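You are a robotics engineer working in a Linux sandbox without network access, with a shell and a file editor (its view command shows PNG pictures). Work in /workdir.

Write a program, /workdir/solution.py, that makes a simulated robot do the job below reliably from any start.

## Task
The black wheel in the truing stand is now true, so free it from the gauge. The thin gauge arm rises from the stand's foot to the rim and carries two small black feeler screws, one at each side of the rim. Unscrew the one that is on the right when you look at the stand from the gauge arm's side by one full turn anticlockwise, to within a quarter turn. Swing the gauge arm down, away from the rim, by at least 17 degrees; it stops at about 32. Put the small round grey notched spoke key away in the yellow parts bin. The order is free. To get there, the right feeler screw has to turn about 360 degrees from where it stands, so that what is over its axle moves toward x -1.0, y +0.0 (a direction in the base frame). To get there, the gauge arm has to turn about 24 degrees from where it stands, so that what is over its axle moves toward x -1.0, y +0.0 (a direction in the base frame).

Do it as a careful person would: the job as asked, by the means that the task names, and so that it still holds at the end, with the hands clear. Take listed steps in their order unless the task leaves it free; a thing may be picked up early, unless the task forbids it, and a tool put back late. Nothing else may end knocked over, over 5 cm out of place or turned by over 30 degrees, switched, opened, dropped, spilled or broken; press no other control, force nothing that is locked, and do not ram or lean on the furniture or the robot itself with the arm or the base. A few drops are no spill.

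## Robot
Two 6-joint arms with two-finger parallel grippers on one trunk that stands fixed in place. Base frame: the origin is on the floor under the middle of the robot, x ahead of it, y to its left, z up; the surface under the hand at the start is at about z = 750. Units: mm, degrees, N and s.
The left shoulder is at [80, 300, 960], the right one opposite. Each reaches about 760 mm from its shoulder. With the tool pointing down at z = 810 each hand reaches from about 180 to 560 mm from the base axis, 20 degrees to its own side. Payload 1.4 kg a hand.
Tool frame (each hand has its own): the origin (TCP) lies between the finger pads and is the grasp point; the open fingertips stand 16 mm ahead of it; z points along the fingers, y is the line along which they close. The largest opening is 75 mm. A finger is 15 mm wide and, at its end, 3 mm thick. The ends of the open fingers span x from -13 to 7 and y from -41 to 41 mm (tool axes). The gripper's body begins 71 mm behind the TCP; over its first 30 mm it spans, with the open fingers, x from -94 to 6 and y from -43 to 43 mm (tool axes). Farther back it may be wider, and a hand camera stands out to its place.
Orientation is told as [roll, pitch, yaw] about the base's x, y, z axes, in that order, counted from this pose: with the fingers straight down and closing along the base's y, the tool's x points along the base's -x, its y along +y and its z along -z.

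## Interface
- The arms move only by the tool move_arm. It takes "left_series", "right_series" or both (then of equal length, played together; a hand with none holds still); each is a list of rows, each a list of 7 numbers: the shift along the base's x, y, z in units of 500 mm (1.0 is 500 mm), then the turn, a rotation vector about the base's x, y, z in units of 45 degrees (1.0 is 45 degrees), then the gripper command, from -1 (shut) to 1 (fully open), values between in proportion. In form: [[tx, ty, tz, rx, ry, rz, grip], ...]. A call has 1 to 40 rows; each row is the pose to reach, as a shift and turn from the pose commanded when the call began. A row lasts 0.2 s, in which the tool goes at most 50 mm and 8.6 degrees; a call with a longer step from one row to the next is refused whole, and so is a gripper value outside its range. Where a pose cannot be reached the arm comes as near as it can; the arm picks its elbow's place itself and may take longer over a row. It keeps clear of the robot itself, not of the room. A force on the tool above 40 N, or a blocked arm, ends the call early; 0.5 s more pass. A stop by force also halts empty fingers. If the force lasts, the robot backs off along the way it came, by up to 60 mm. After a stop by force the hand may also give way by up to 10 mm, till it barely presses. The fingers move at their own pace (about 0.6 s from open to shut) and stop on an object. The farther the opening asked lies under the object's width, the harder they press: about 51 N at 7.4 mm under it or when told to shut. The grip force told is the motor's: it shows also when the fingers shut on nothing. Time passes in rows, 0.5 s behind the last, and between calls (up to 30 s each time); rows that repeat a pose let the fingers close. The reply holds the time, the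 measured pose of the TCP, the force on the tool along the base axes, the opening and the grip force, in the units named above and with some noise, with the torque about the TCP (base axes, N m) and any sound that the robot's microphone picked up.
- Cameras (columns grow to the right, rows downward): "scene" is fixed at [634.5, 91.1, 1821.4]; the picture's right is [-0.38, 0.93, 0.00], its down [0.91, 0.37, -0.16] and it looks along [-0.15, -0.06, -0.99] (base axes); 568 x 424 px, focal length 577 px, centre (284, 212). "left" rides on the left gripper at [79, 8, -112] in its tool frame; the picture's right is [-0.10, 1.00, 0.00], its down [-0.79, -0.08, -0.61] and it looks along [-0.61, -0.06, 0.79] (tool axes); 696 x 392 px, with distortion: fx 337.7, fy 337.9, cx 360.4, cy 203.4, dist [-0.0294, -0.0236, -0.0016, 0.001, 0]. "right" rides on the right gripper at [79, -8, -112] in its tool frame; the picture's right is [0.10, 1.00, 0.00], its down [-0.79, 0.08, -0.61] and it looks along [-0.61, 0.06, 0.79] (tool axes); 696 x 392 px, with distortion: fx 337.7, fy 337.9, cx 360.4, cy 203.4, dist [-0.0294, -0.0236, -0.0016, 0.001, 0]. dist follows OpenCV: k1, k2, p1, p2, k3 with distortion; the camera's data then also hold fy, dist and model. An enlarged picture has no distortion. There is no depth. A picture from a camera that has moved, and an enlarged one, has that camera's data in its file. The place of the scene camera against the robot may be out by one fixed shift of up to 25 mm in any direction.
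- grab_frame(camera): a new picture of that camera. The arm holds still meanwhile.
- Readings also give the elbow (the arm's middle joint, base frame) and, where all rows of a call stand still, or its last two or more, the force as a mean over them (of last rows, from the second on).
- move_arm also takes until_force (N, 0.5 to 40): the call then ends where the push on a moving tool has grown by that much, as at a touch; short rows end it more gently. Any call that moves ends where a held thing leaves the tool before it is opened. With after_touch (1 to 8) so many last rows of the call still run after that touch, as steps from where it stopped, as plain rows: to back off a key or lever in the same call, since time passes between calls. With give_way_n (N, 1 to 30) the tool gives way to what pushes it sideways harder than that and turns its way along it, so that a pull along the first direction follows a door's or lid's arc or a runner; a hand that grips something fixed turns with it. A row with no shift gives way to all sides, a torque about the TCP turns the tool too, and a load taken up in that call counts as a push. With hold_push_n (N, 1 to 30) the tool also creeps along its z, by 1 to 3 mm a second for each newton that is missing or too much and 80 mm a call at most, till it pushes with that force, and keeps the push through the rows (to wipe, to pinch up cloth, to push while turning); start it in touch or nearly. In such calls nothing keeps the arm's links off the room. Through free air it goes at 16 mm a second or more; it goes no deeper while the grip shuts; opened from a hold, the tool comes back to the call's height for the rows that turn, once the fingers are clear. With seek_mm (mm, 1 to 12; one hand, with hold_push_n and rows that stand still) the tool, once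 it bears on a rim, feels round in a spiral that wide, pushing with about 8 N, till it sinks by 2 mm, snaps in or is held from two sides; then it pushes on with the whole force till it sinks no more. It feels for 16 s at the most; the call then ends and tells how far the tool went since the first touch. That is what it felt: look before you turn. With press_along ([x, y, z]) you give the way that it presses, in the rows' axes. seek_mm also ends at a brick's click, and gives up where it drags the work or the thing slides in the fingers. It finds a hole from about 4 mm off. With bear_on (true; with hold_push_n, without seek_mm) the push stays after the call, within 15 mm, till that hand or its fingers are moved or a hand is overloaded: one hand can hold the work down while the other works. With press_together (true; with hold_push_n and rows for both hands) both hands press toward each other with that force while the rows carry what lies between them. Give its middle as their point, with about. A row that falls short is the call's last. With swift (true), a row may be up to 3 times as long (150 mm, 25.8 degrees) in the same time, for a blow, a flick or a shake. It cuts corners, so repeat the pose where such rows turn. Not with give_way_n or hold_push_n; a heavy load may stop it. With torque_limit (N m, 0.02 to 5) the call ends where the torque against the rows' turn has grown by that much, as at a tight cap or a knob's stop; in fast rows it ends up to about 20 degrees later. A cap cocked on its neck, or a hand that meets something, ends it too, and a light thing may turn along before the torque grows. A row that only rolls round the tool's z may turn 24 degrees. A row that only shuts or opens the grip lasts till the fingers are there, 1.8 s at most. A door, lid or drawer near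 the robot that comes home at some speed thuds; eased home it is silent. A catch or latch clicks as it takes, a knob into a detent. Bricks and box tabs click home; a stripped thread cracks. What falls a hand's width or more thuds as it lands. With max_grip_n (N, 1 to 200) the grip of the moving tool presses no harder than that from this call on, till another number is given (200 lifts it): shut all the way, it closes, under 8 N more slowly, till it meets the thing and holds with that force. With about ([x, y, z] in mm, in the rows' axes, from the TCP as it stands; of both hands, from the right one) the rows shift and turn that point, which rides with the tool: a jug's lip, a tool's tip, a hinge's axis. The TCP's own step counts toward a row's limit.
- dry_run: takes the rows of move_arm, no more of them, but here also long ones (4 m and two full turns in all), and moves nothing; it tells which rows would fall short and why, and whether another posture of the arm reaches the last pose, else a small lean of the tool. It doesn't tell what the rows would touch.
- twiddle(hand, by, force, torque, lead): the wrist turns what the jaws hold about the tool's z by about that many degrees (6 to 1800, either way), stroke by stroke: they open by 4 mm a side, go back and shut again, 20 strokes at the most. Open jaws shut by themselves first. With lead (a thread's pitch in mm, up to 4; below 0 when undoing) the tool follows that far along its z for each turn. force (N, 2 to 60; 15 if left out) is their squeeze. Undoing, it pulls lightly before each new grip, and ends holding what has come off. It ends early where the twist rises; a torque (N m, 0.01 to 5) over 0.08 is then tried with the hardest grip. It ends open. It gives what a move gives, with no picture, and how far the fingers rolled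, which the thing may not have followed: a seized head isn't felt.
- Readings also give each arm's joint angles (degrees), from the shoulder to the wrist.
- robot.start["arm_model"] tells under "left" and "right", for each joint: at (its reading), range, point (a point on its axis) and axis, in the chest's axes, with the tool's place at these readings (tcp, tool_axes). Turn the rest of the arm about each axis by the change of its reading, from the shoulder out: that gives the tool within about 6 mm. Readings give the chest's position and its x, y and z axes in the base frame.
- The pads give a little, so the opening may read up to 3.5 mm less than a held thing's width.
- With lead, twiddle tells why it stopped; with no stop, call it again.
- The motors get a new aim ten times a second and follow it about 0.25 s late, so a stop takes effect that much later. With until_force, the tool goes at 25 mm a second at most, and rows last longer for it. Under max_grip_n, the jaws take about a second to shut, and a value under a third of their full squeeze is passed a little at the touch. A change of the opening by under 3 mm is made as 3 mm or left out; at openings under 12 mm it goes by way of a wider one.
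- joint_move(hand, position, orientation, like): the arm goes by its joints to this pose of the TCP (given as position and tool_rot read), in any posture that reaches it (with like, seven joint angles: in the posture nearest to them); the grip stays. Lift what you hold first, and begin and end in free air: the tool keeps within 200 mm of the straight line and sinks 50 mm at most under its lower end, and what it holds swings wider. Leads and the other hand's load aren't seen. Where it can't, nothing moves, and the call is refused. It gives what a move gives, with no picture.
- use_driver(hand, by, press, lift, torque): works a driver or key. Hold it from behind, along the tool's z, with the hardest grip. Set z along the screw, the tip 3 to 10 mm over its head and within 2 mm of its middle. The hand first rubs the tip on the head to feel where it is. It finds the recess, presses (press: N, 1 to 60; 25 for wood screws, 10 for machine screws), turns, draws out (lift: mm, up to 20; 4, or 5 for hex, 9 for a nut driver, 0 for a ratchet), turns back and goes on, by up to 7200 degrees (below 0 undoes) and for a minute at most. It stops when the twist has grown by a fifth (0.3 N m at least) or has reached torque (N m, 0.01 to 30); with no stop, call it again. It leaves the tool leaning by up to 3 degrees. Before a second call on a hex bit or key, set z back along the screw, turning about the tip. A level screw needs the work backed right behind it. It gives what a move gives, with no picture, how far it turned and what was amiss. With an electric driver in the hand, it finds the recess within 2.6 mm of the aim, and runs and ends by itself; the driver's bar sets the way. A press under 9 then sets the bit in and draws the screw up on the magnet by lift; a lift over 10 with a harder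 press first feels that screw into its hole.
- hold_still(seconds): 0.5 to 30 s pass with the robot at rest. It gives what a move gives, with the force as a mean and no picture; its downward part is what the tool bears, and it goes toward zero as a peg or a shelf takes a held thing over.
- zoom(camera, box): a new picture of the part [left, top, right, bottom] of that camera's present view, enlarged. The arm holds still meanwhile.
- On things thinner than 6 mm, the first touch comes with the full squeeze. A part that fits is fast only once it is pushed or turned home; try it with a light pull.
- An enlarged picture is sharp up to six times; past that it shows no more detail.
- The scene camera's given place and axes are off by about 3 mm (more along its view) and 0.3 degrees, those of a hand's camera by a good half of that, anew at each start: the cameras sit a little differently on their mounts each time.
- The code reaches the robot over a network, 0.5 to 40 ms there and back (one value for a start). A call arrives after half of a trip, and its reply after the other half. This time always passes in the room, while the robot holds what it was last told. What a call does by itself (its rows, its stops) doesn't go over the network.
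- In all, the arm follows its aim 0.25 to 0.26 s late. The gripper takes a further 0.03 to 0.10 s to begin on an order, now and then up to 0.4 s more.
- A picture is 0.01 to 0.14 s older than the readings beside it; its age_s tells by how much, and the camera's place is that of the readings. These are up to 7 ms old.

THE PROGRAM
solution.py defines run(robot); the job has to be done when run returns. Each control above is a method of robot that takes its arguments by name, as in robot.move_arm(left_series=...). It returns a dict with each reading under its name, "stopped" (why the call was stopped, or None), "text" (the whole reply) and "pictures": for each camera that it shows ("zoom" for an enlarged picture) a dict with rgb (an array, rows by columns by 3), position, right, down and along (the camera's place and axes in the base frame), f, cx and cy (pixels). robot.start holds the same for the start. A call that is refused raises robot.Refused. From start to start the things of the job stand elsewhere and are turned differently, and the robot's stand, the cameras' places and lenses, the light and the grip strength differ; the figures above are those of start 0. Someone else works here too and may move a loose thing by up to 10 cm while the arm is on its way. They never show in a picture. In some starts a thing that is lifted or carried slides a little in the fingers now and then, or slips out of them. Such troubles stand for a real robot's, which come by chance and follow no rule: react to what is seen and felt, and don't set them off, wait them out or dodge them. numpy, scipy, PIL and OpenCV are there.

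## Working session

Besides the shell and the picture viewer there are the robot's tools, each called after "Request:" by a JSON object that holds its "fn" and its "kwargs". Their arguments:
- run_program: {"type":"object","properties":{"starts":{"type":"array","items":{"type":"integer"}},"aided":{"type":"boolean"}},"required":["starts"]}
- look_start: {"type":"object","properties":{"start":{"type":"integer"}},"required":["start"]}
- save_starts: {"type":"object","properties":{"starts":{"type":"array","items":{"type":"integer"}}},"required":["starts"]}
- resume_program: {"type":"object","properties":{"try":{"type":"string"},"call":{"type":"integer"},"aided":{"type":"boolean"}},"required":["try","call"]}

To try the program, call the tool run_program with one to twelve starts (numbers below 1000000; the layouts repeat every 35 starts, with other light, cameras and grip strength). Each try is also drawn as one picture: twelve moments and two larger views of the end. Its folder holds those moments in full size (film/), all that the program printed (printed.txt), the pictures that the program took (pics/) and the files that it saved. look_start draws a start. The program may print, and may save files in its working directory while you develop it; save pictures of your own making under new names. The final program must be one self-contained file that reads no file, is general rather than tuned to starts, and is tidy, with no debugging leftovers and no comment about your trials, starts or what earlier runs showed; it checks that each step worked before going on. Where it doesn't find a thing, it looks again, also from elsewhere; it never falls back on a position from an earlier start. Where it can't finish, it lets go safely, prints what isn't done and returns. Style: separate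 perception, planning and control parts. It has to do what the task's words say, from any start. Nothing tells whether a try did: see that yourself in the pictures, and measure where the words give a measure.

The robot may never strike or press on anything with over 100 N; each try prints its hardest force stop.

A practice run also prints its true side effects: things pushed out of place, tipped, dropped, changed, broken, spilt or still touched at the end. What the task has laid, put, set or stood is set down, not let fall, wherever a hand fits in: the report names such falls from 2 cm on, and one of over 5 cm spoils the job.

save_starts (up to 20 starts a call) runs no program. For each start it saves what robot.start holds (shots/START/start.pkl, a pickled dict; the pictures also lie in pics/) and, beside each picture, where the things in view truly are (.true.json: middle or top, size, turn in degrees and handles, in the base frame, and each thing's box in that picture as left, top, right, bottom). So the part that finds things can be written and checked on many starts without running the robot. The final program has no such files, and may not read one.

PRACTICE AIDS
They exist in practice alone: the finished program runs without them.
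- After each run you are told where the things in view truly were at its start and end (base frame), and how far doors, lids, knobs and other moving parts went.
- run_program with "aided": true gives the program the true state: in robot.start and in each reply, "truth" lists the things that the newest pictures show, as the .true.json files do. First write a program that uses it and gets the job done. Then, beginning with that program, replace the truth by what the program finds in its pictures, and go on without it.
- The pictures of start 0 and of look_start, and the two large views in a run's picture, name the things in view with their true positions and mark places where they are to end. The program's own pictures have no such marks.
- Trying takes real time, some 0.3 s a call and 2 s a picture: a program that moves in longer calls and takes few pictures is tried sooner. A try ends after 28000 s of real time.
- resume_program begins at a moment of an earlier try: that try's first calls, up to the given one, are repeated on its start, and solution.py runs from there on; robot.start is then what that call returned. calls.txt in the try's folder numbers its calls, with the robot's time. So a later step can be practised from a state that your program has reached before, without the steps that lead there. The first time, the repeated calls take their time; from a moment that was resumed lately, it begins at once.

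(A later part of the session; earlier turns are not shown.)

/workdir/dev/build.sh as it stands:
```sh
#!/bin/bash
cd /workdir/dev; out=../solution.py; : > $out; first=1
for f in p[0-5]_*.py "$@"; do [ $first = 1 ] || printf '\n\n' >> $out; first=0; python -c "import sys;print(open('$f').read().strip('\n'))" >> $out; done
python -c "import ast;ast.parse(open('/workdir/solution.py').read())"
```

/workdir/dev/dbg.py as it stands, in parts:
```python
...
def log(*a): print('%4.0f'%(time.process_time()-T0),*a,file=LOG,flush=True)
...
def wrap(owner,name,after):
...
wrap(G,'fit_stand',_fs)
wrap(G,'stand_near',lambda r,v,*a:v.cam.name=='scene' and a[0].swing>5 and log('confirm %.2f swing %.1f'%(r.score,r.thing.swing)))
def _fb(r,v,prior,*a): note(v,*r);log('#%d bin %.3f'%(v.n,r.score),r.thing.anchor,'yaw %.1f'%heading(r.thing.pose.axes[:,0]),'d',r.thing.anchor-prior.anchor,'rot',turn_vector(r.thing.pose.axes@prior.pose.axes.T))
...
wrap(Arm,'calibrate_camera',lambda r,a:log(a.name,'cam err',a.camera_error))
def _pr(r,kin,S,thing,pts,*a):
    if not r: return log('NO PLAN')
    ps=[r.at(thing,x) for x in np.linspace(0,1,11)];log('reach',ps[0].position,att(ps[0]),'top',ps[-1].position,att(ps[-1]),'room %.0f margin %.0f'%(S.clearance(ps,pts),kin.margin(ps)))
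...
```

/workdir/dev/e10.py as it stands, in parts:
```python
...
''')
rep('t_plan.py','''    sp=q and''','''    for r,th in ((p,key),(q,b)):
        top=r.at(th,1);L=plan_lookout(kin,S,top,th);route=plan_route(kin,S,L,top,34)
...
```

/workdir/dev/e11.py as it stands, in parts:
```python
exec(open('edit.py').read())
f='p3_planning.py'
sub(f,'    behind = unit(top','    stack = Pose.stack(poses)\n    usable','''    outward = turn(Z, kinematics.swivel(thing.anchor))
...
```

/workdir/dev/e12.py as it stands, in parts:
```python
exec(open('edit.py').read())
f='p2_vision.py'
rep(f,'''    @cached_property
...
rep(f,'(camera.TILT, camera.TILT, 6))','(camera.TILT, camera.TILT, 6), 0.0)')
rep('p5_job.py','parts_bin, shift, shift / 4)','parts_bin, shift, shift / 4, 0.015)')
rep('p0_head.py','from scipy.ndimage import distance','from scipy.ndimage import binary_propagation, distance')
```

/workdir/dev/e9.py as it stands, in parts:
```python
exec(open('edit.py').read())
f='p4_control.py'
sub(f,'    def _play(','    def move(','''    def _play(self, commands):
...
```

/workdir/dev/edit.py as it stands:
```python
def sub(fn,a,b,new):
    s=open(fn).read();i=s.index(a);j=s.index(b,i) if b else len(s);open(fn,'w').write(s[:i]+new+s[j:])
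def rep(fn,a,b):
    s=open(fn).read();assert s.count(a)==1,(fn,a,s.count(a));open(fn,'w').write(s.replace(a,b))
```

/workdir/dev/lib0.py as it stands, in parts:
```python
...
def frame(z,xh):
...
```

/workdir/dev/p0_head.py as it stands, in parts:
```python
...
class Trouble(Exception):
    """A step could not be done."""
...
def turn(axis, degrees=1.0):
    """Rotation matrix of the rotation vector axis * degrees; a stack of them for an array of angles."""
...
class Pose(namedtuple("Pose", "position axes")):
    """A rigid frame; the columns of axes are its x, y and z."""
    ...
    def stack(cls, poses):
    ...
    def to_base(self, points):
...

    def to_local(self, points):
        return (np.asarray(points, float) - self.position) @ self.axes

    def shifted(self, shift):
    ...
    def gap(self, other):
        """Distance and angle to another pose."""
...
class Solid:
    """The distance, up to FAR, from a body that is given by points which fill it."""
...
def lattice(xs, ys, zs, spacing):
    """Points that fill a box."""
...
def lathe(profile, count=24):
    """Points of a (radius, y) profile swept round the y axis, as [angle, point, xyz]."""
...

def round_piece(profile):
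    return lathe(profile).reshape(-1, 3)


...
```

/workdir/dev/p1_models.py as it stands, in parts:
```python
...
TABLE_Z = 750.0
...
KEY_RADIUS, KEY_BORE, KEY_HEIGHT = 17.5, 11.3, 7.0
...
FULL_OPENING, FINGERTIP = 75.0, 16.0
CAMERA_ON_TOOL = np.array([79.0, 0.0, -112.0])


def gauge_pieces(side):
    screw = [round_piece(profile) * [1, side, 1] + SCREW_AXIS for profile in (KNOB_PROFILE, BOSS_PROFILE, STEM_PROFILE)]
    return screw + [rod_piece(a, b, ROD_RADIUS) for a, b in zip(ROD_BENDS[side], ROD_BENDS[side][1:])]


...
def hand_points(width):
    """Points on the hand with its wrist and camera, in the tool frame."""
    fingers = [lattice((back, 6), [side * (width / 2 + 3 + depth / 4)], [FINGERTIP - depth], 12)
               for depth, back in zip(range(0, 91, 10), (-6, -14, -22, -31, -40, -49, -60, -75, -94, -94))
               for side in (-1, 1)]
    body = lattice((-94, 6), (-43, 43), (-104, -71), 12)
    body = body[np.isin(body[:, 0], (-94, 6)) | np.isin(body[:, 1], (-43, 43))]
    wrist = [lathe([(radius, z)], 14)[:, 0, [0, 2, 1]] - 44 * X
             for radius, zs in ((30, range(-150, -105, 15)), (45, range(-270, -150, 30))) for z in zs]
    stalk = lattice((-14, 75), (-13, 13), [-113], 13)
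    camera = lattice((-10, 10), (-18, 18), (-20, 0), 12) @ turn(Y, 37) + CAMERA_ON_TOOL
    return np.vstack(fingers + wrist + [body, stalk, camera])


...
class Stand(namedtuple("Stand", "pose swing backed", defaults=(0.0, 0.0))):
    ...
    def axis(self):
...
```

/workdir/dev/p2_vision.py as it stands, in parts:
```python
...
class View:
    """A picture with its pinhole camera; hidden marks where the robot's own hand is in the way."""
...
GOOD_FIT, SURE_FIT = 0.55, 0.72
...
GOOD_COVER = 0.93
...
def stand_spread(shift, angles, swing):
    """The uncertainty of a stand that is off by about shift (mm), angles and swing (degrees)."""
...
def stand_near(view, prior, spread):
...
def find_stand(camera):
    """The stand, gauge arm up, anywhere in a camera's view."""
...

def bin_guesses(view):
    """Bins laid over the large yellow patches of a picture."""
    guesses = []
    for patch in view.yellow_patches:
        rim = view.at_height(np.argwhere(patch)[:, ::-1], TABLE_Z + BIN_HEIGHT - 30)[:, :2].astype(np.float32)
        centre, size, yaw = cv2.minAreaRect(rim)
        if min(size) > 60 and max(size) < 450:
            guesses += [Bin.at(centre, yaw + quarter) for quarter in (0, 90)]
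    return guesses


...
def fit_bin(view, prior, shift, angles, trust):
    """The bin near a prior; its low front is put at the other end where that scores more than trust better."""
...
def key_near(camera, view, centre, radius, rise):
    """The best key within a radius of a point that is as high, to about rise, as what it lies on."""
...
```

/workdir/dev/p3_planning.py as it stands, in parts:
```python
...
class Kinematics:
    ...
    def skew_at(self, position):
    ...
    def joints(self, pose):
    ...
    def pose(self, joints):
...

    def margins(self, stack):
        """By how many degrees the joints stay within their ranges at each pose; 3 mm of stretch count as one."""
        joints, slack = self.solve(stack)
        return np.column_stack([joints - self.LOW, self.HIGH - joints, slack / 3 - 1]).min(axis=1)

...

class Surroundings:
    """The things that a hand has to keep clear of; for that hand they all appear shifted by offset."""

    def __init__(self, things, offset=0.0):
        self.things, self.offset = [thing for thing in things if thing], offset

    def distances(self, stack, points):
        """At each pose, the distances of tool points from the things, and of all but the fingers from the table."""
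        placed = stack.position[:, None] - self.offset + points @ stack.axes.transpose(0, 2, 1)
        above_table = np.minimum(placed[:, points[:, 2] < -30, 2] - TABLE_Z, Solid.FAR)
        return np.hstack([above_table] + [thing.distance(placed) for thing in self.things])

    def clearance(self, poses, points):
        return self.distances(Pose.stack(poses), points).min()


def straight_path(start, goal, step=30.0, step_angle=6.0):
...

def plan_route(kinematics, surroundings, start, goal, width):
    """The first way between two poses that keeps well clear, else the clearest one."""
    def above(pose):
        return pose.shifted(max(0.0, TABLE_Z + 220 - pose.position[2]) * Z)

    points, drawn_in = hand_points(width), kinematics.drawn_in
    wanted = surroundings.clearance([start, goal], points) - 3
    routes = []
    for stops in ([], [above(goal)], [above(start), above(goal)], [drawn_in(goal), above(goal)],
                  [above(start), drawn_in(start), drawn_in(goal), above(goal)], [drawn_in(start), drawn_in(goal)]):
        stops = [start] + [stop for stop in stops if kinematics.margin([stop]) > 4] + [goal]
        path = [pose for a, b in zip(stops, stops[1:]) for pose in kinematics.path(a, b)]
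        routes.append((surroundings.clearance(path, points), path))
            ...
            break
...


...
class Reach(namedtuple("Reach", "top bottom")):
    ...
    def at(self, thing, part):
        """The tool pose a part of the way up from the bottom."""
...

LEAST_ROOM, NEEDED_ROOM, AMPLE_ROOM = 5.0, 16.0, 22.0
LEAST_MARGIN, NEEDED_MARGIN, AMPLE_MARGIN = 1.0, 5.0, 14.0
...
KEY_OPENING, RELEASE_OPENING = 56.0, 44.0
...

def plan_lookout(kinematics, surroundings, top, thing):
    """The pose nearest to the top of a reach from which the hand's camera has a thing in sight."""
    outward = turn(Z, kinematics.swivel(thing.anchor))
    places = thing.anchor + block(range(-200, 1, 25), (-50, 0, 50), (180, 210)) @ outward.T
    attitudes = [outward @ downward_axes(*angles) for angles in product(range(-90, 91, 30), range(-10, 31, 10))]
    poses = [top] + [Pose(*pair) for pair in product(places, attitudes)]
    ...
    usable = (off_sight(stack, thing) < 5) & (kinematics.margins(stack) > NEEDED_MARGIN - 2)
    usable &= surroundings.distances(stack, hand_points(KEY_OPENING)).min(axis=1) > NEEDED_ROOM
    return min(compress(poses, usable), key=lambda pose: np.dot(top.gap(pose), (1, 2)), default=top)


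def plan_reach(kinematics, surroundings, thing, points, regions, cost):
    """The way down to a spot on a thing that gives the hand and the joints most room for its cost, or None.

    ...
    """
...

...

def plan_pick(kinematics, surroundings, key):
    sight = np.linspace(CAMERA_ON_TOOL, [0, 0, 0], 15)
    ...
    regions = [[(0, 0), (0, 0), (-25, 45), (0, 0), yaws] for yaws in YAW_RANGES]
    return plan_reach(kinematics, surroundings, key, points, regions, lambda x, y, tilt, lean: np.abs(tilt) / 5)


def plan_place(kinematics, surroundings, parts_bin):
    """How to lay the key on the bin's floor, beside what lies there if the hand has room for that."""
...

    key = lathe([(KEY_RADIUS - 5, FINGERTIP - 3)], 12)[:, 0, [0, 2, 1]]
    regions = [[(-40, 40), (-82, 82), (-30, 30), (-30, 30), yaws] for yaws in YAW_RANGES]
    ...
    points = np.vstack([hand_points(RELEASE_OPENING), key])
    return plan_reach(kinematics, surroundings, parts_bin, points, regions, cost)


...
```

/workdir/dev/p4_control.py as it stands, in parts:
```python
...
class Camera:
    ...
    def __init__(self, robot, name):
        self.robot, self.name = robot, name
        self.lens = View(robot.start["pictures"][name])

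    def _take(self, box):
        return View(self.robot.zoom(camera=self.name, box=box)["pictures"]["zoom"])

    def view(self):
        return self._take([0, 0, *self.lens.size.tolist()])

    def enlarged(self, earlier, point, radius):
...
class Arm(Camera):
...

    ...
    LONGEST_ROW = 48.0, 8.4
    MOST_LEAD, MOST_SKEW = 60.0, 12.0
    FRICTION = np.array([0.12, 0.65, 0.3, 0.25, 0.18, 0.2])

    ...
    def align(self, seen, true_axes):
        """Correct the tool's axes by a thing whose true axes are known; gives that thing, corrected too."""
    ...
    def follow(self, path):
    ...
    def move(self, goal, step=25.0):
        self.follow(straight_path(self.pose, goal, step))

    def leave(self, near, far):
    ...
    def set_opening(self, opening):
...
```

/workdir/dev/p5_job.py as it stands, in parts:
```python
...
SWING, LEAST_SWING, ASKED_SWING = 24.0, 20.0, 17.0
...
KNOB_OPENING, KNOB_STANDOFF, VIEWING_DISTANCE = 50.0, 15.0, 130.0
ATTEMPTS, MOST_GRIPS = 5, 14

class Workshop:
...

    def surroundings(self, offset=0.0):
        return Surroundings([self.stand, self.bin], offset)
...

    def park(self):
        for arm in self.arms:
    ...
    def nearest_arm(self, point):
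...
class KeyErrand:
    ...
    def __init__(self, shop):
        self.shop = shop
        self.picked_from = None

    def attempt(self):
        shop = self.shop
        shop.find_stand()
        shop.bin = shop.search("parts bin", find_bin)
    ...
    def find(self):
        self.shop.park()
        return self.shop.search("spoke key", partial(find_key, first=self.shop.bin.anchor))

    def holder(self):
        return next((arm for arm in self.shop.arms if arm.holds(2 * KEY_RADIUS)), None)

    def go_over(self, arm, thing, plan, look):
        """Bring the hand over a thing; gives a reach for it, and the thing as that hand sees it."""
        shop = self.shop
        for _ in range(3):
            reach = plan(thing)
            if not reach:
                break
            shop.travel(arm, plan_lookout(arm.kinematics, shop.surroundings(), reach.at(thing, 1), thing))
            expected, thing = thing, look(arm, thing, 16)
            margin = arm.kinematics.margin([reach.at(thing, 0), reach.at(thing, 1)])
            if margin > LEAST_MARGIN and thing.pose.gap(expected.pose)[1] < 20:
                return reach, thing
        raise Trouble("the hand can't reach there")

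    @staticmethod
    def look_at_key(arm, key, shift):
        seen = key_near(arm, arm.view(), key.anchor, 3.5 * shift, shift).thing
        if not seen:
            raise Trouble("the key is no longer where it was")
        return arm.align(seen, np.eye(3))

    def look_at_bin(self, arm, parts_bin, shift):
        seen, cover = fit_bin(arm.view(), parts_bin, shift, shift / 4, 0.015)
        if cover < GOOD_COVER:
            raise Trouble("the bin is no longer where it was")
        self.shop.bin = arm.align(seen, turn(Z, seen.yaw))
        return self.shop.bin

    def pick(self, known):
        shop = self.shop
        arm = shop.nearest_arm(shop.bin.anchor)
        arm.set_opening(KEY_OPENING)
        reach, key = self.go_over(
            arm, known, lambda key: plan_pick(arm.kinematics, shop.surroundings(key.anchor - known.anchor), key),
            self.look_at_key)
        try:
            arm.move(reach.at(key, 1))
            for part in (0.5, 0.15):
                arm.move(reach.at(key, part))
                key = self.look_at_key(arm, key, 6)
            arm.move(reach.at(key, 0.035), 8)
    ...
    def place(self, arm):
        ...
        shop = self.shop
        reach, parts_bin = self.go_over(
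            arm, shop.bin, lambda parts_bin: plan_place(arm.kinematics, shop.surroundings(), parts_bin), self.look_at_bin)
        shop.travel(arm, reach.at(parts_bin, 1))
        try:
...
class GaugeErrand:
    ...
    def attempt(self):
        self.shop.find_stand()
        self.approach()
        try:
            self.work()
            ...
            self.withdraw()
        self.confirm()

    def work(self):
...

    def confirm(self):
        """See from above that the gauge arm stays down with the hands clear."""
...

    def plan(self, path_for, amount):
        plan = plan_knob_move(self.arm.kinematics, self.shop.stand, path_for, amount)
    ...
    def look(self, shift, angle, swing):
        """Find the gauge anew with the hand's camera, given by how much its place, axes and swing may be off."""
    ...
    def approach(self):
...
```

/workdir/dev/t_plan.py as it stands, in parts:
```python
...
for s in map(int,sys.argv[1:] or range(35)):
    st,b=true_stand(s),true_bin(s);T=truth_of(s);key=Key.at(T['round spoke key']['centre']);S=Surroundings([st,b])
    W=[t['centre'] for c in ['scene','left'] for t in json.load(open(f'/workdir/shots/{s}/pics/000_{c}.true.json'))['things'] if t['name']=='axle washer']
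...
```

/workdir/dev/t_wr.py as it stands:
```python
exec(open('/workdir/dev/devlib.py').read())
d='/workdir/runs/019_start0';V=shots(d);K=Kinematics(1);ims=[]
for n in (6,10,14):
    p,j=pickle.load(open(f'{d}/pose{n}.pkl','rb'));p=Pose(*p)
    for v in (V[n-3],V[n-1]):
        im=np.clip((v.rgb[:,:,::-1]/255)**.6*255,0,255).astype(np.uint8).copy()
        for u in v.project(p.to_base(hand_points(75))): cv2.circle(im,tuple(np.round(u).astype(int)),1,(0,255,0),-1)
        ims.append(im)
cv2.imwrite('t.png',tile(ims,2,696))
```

```bash
cd /workdir/dev; cat > /tmp/e.py <<'E'
exec(open('edit.py').read())
# models
rep('p0_head.py','''def round_piece(profile):''','''def tube(radius, zs, count=14):
    """Points on circles round the z axis."""
    return lathe([(radius, z) for z in zs], count).reshape(-1, 3)[:, [0, 2, 1]]


def round_piece(profile):''')
rep('p1_models.py','''    wrist = [lathe([(radius, z)], 14)[:, 0, [0, 2, 1]] - 44 * X
             for radius, zs in ((30, range(-150, -105, 15)), (45, range(-270, -150, 30))) for z in zs]
    stalk = lattice((-14, 75), (-13, 13), [-113], 13)
    camera = lattice((-10, 10), (-18, 18), (-20, 0), 12) @ turn(Y, 37) + CAMERA_ON_TOOL
    return np.vstack(fingers + wrist + [body, stalk, camera])
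''','''    motors = tube(30, range(-195, -105, 15)) - 44 * X
    stalk = lattice((-14, 75), (-13, 13), [-113], 13)
    camera = lattice((-10, 10), (-18, 18), (-24, 0), 12) @ turn(Y, 37) + CAMERA_ON_TOOL
    return np.vstack(fingers + [body, motors, stalk, camera])
''')
rep('p1_models.py','"""Points on the hand with its wrist and camera, in the tool frame."""','"""Points on the hand with its motors and camera, in the tool frame."""')
rep('p1_models.py','''CAMERA_ON_TOOL = np.array([79.0, 0.0, -112.0])
''','''CAMERA_ON_TOOL = np.array([79.0, 0.0, -112.0])

# The links behind the hand, each with its origin at its far joint and x along it; a motor stands out from the wrist.
WRIST_POINTS = np.vstack([tube(34, range(43, 104, 15)), tube(17, [103], 6),
                          lathe(list(product([33], range(-40, 41, 20))), 12).reshape(-1, 3) - 74 * X])
FOREARM_POINTS = tube(38, range(-150, -20, 25), 10)[:, ::-1]
''')
# planning
rep('p3_planning.py','''    def margins(self, stack):''','''    def link_points(self, stack):
        """At each pose, points on the wrist and the forearm."""
        swivel, shoulder, elbow, dip = self.joints(stack).T[:4]
        forearm = self.skew_at(stack.position) @ turn(Z, -self.sign * swivel) @ turn(Y, shoulder + elbow - 90)
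        wrist = forearm @ turn(Y, dip)
        wrist_end = stack.position - stack.axes @ self.WRIST_TO_TCP
        return np.hstack([Pose(wrist_end, wrist).each_to_base(WRIST_POINTS),
                          Pose(wrist_end - wrist @ self.WRIST_LINK, forearm).each_to_base(FOREARM_POINTS)])

    def margins(self, stack):''')
rep('p0_head.py','''    def to_local(self, points):
        return (np''','''    def each_to_base(self, points):
        """For a stack of poses, the points as [pose, point, xyz]."""
        return self.position[:, None] + points @ self.axes.transpose(0, 2, 1)

    def to_local(self, points):
        return (np''')
sub('p3_planning.py','class Surroundings:','    def clearance(','''class Surroundings:
    """The things that an arm has to keep clear of."""

    def __init__(self, kinematics, things):
        self.kinematics, self.things = kinematics, [thing for thing in things if thing]

    def distances(self, stack, points):
        """At each pose, how far tool points and links are from the things, and all but the fingers from the table."""
        placed = np.hstack([stack.each_to_base(points), self.kinematics.link_points(stack)])
        above_table = np.minimum(np.delete(placed[..., 2], np.nonzero(points[:, 2] > -30), 1) - TABLE_Z, Solid.FAR)
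        return np.hstack([above_table] + [thing.distance(placed) for thing in self.things])

''')
rep('p3_planning.py','def plan_route(kinematics, surroundings, start, goal, width):','def plan_route(surroundings, start, goal, width):')
rep('p3_planning.py','''    points, drawn_in = hand_points(width), kinematics.drawn_in
''','''    kinematics, points = surroundings.kinematics, hand_points(width)
    drawn_in = kinematics.drawn_in
''')
rep('p3_planning.py','def plan_lookout(kinematics, surroundings, top, thing):','def plan_lookout(surroundings, top, thing):')
rep('p3_planning.py','''    outward = turn(Z, kinematics.swivel(thing.anchor))
    places''','''    kinematics = surroundings.kinematics
    outward = turn(Z, kinematics.swivel(thing.anchor))
    places''')
rep('p3_planning.py','min(axis=1) > NEEDED_ROOM\n    return min(compress','min(axis=1) > BLIND_ROOM\n    return min(compress')
rep('p3_planning.py','LEAST_ROOM, NEEDED_ROOM, AMPLE_ROOM = 5.0, 16.0, 22.0','LEAST_ROOM, NEEDED_ROOM, AMPLE_ROOM, BLIND_ROOM = 5.0, 16.0, 22.0, 32.0')
rep('p3_planning.py','def plan_reach(kinematics, surroundings, thing,','def plan_reach(surroundings, thing,')
rep('p3_planning.py','''    outward = turn(Z, kinematics.swivel(thing.anchor))

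    def poses''','''    kinematics = surroundings.kinematics
    outward = turn(Z, kinematics.swivel(thing.anchor))

    def poses''')
rep('p3_planning.py','def plan_pick(kinematics, surroundings, key):','def plan_pick(surroundings, key):')
rep('p3_planning.py','plan_reach(kinematics, surroundings, key,','plan_reach(surroundings, key,')
rep('p3_planning.py','def plan_place(kinematics, surroundings, parts_bin):','def plan_place(surroundings, parts_bin):')
rep('p3_planning.py','plan_reach(kinematics, surroundings, parts_bin,','plan_reach(surroundings, parts_bin,')
rep('p3_planning.py','key = lathe([(KEY_RADIUS - 5, FINGERTIP - 3)], 12)[:, 0, [0, 2, 1]]','key = tube(KEY_RADIUS - 5, [FINGERTIP - 3], 12)')
# control
rep('p4_control.py','''        self.lens = View(robot.start["pictures"][name])

    def _take(self, box):
        return View(self.robot.zoom(camera=self.name, box=box)["pictures"]["zoom"])
''','''        self.lens = View(robot.start["pictures"][name])
        self.shift = np.zeros(3)

    def _take(self, box):
        view = View(self.robot.zoom(camera=self.name, box=box)["pictures"]["zoom"])
        view.pose = view.pose.shifted(self.shift)
        return view
''')
rep('p4_control.py','''        self.follow(straight_path(self.pose, goal, step))
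''','''        """Go straight through free air."""
        self.follow(straight_path(self.pose, goal, step))
        if self.pose.gap(goal)[0] > self.MOST_MISS:
            raise Trouble(f"something is in the way of the {self.name} arm")
''')
rep('p4_control.py','MOST_LEAD, MOST_SKEW = 60.0, 12.0','MOST_LEAD, MOST_MISS, MOST_SKEW = 60.0, 16.0, 12.0')
# job
sub('p5_job.py','    def surroundings(self','    def park(self)','''    def correct(self, shift):
        """Allow for the scene camera's standing off its given place, in what it has shown and will show."""
        self.scene.shift += shift
        self.stand, self.bin = (thing._replace(pose=thing.pose.shifted(shift)) for thing in (self.stand, self.bin))

    def surroundings(self, arm):
        return Surroundings(arm.kinematics, [self.stand, self.bin])

    def travel(self, arm, goal):
        arm.follow(plan_route(self.surroundings(arm), arm.pose, goal, arm.width))

''')
rep('p5_job.py','''        self.picked_from = None
''','''        self.picked_from = None
        self.likely_shift = 32.0
''')
sub('p5_job.py','    def go_over(','    def pick(','''    def go_over(self, arm, thing, plan, look):
        """Bring the hand over a thing; gives a reach for it, and the thing as that hand sees it."""
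        shop = self.shop
        for _ in range(3):
            reach = plan(shop.surroundings(arm), thing)
            if not reach:
                break
            shop.travel(arm, plan_lookout(shop.surroundings(arm), reach.at(thing, 1), thing))
            expected, thing = thing, look(arm, thing)
            distance, angle = thing.pose.gap(expected.pose)
            margin = arm.kinematics.margin([reach.at(thing, 0), reach.at(thing, 1)])
            if distance < 30 and angle < 20 and margin > LEAST_MARGIN:
                return reach, thing
        raise Trouble("the hand can't reach there")

    @staticmethod
    def look_at_key(arm, key, shift):
        seen = key_near(arm, arm.view(), key.anchor, 3.5 * shift, shift).thing
        seen = seen and arm.align(seen, np.eye(3))
        if not seen or seen.pose.gap(key.pose)[0] > 3 * shift:
            raise Trouble("the key is no longer where it was")
        return seen

    def first_look_at_key(self, arm, key):
        """A small shift of the key is put down to the scene camera; a larger one has to be seen twice for that."""
        seen = self.look_at_key(arm, key, 18)
        shift = (seen.anchor - key.anchor) * [1, 1, 0]
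        if np.linalg.norm(shift) > self.likely_shift:
            self.likely_shift += 15
            raise Trouble("the key is no longer where it was")
        self.shop.correct(shift)
        return seen

    def look_at_bin(self, arm, parts_bin, shift=16):
        seen, cover = fit_bin(arm.view(), parts_bin, shift, shift / 4, 0.015)
        if cover < GOOD_COVER:
            raise Trouble("the bin is no longer where it was")
        self.shop.bin = arm.align(seen, turn(Z, seen.yaw))
        return self.shop.bin

''')
sub('p5_job.py','''        shop = self.shop
        arm = shop.nearest_arm''','''        try:
            arm.move(reach.at(key, 1))''','''        arm = self.shop.nearest_arm(self.shop.bin.anchor)
        arm.set_opening(KEY_OPENING)
        reach, key = self.go_over(arm, known, plan_pick, self.first_look_at_key)
        self.shop.travel(arm, reach.at(key, 1))
''')
rep('p5_job.py','''            arm.move(reach.at(key, 1))
            for part in (0.5''','''            for part in (0.5''')
rep('p5_job.py','''        reach, parts_bin = self.go_over(
            arm, shop.bin, lambda parts_bin: plan_place(arm.kinematics, shop.surroundings(), parts_bin), self.look_at_bin)
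''','''        reach, parts_bin = self.go_over(arm, shop.bin, plan_place, self.look_at_bin)
''')
rep('p5_job.py','ATTEMPTS, MOST_GRIPS = 5, 14','ATTEMPTS, MOST_GRIPS = 6, 14')
rep('p5_job.py','''        self.shop.find_stand()
        self.approach()''','''        self.shop.find_stand()
        self.survey()
        self.approach()''')
rep('p5_job.py','''        self.confirm()
''','''        self.shop.park()
        self.survey()
        if self.shop.stand.swing < ASKED_SWING:
            raise Trouble("the gauge arm didn't stay down")
''')
sub('p5_job.py','    def confirm(','    def plan(self','''    def survey(self):
        """See from above, with the hands clear, whether the gauge arm stands as it is believed to."""
        stand = self.shop.stand
        swing = measure_swing(self.shop.scene, stand)
        if abs(swing - stand.swing) > 3:
            self.shop.stand = stand._replace(swing=swing)

''')
rep('p2_vision.py','def bin_guesses(','''def measure_swing(camera, stand):
    """How far the gauge arm is down; the stand's own figure where the camera can't tell."""
    view, spread = camera.view(), stand_spread(16, (camera.TILT, camera.TILT, 2), 6)
    for swing in (stand.swing, 0, 8, 16, 24, 32):
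        seen, score = stand_near(view, stand._replace(swing=swing), spread)
        if score > SURE_FIT:
            return seen.swing
    return stand.swing


def bin_guesses(''')
rep('dbg.py',"def _pr(r,kin,S,thing,pts,*a):\n","def _pr(r,S,thing,pts,*a):\n    kin=S.kinematics\n")
rep('dbg.py',"wrap(G,'stand_near',lambda r,v,*a:v.cam.name=='scene' and a[0].swing>5 and log('confirm %.2f swing %.1f'%(r.score,r.thing.swing)))","wrap(G,'measure_swing',lambda r,c,s:log('survey %.1f believed %.1f'%(r,s.swing)))\nwrap(Workshop,'correct',lambda r,s,d:log('correct',d))")
rep('t_plan.py','Surroundings([st,b])','Surroundings(kin,[st,b])')
for f in ('plan_pick','plan_place','plan_lookout','plan_route'): rep('t_plan.py',f+'(kin,S',f+'(S')
rep('t_wr.py','p.to_base(hand_points(75))','np.vstack([p.to_base(hand_points(75)),K.link_points(Pose.stack([p]))[0]])')
E
python /tmp/e.py && ./build.sh dbg.py && python t_wr.py
```

```text
(no output)
```

View /workdir/dev/t.png

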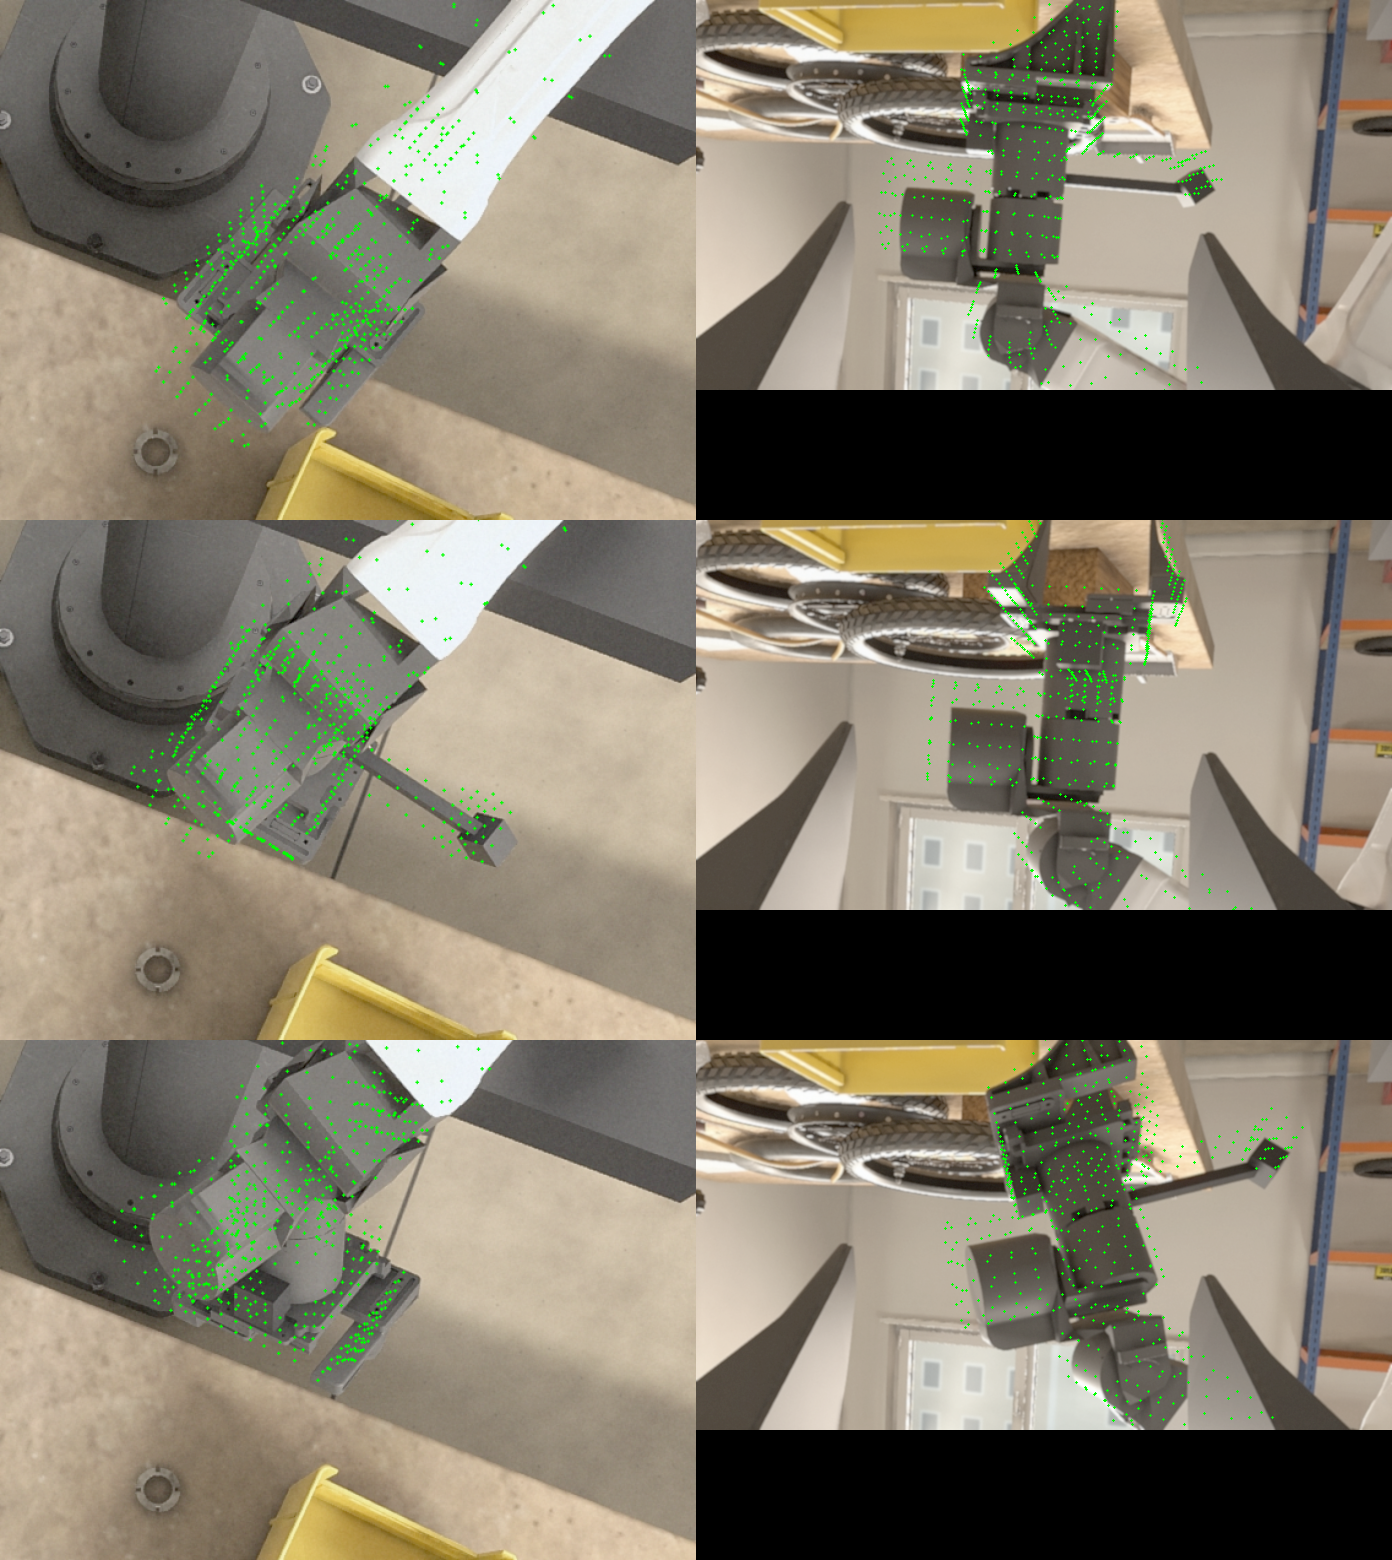

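```bash
cd /workdir/dev; python - <<'E'
exec(open('edit.py').read())
rep('p1_models.py','tube(34, range(43, 104, 15)), tube(17, [103], 6)','tube(33, range(38, 99, 15)), tube(17, [98], 6)')
E
export OMP_NUM_THREADS=1 OPENBLAS_NUM_THREADS=1; (python t_plan.py $(seq 0 17) > a.txt 2>&1 &  python t_plan.py $(seq 18 34) > b.txt 2>&1; wait); cat a.txt b.txt | grep -v sight | cut -c1-170
```

```text
0 pick [-14  11   0] room 34 marg 15 top [-53  -3] | bin [595 295] -94 [  0 -60] [-4 13 -1] room 23 marg 15 top [-10   3] 50 1 9
1 pick [-136  -24    0] room 28 marg 9 top [-36  -1] | bin [630 280] -90 [  1 -49] [-1 21 -1] room 21 marg 16 top [-34   8] 40 1 9
2 pick [23 -1  0] room 33 marg 22 top [2 9] | bin [243 595] -51 [ -1 -63] [38 -5  0] room 22 marg 20 top [-1 -2] 54 1 9
3 pick [-139  -20    0] room 24 marg 10 top [-33  20] | bin [607 276] 17 [ 23 -51] [107  -6 -14] room 21 marg 7 top [-34  46] 42 1 9
4 pick [-129  -19    0] room 23 marg 14 top [-32  15] | bin [651 309] -2 [ 35 -60] [ 87   0 -25] room 11 marg 5 top [-38   3] 54 1 20
5 pick [-26   1   0] room 40 marg 17 top [-39 -12] | bin [540 360] -88 [  2 -57] [ 2  0 -1] room 22 marg 15 top [2 1] 47 0 9
6 pick [-139  -17    0] room 22 marg 8 top [-41  -6] | bin [599 269] 6 [ 23 -47] [ 95 -12 -14] room 20 marg 7 top [-27  52] 38 1 8
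7 pick [-13   0   0] room 40 marg 17 top [-14  -1] | bin [556 321] -83 [ -1 -61] [6 7 1] room 22 marg 15 top [-12   9] 51 1 9
8 pick [-24   8   0] room 40 marg 16 top [-30  62] | bin [611 266] -96 [  0 -60] [-6 14 -1] room 22 marg 15 top [-37  -3] 51 0 8
9 pick [-26  12   0] room 21 marg 14 top [-71   1] | bin [597 303] 104 [  6 -76] [15 39  2] room 18 marg 15 top [21  2] 65 1 8
10 pick [-32   0   0] room 26 marg 18 top [-29  12] | bin [573 267] -171 [-22 -58] [-82   4  13] room 21 marg 13 top [-29  17] 83 1 7
11 pick [-7 17  0] room 21 marg 14 top [-67   3] | bin [587 349] -97 [  0 -58] [-6  8  1] room 21 marg 15 top [-40  19] 49 1 8
12 pick [-43   1   0] room 21 marg 12 top [-37   0] | bin [589 290] -88 [ -1 -64] [ 2 10  1] room 22 marg 16 top [-14   3] 54 1 7
13 pick [-124  -19    0] room 23 marg 15 top [-26   4] | bin [614 356] 109 [  4 -79] [16 43  4] room 18 marg 13 top [14  5] 68 1 8
14 pick [-25  13   0] room 40 marg 14 top [-39  31] | bin [608 243] -112 [ -3 -69] [-21   8   3] room 22 marg 14 top [-10   1] 61 0 7
15 pick [-78  10   0] room 22 marg 13 top [-79  12] | bin [646 257] 172 [-33 -51] [-95  -8  25] room 12 marg 5 top [-38 -11] 57 0 13
16 pick [85 -1  0] room 33 marg 14 top [-61 -21] | bin [568 363] -102 [ -5 -64] [-11   1   4] room 22 marg 15 top [-35   3] 56 0 7
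17 pick [-19  16   0] room 40 marg 14 top [-58  11] | bin [639 320] 65 [  7 -81] [-17  51   0] room 14 marg 14 top [6 2] 71 0 8
18 pick [-22   2   0] room 40 marg 14 top [-49  -4] | bin [580 230] -90 [  0 -73] [0 6 0] room 22 marg 18 top [-1 -3] 63 1 9
19 pick [-25  24   0] room 22 marg 19 top [-69  42] | bin [580 280] -90 [  1 -69] [ 1  5 -2] room 21 marg 17 top [-3 -4] 59 1 10
20 pick [-129  -16    0] room 21 marg 14 top [-34  25] | bin [570 293] -82 [  3 -62] [ 9  5 -2] room 22 marg 16 top [-4  5] 52 1 8
21 pick [-130   -7    0] room 24 marg 17 top [-31   4] | bin [509 289] 65 [15 15] [-24  -8   9] room 21 marg 11 top [-39   5] 5 1 9
22 pick [-74  -2   0] room 23 marg 15 top [-42   9] | bin [600 346] 108 [  1 -77] [16 40  0] room 18 marg 14 top [16  9] 67 1 8
23 pick [-23  29   0] room 40 marg 15 top [-92  -4] | bin [641 297] -8 [ 31 -63] [ 82   8 -21] room 14 marg 5 top [-38   2] 55 1 18
24 pick [-33  25   0] room 40 marg 14 top [-70  41] | bin [592 248] -125 [ -3 -57] [-34  10   2] room 21 marg 16 top [-41  15] 49 0 7
25 pick [-20   3   0] room 40 marg 15 top [-48  -6] | bin [603 286] -109 [  0 -61] [-18  12   0] room 22 marg 15 top [-12   0] 51 0 7
26 pick [-125  -10    0] room 23 marg 14 top [-27  14] | bin [617 288] 170 [-26 -38] [-98 -10  16] room 18 marg 6 top [-34  -5] 43 1 10
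27 pick [-13   6   0] room 25 marg 14 top [-64 -16] | bin [577 377] 64 [  0 -75] [-26  36  -1] room 19 marg 14 top [ 11 -24] 66 1 9
28 pick [-28   7   0] room 29 marg 15 top [-40  19] | bin [601 314] 24 [ 20 -53] [113  -6 -13] room 21 marg 6 top [-35  38] 43 1 8
29 pick [-61   0   0] room 22 marg 15 top [-44  -6] | bin [499 285] 25 [21 24] [-66 -12  12] room 22 marg 16 top [-4 10] 16 1 8
30 pick [-110   -7    0] room 22 marg 22 top [2 0] | bin [557 333] 179 [-21 -39] [-91   0  14] room 21 marg 15 top [-16  -2] 41 1 8
31 pick [-121  -20    0] room 23 marg 15 top [ 1 -5] | bin [548 273] 97 [ 1 73] [  4 -13  -1] room 20 marg 6 top [-6 -7] 26 1 7
32 pick [-26  27   0] room 22 marg 20 top [-83  36] | bin [580 280] -90 [  0 -58] [0 9 0] room 22 marg 14 top [-6 13] 48 1 8
33 pick [-135   -5    0] room 21 marg 16 top [-23   3] | bin [507 292] -67 [ -1 -63] [23  2  1] room 22 marg 14 top [-1 -5] 54 1 7
34 pick [-23   1   0] room 35 marg 15 top [-49   5] | bin [530 279] -79 [  0 -56] [11  1  0] room 22 marg 15 top [-22   5] 47 1 7
```

```bash
cd /workdir/dev; ./build.sh dbg.py
```

```text
(no output)
```

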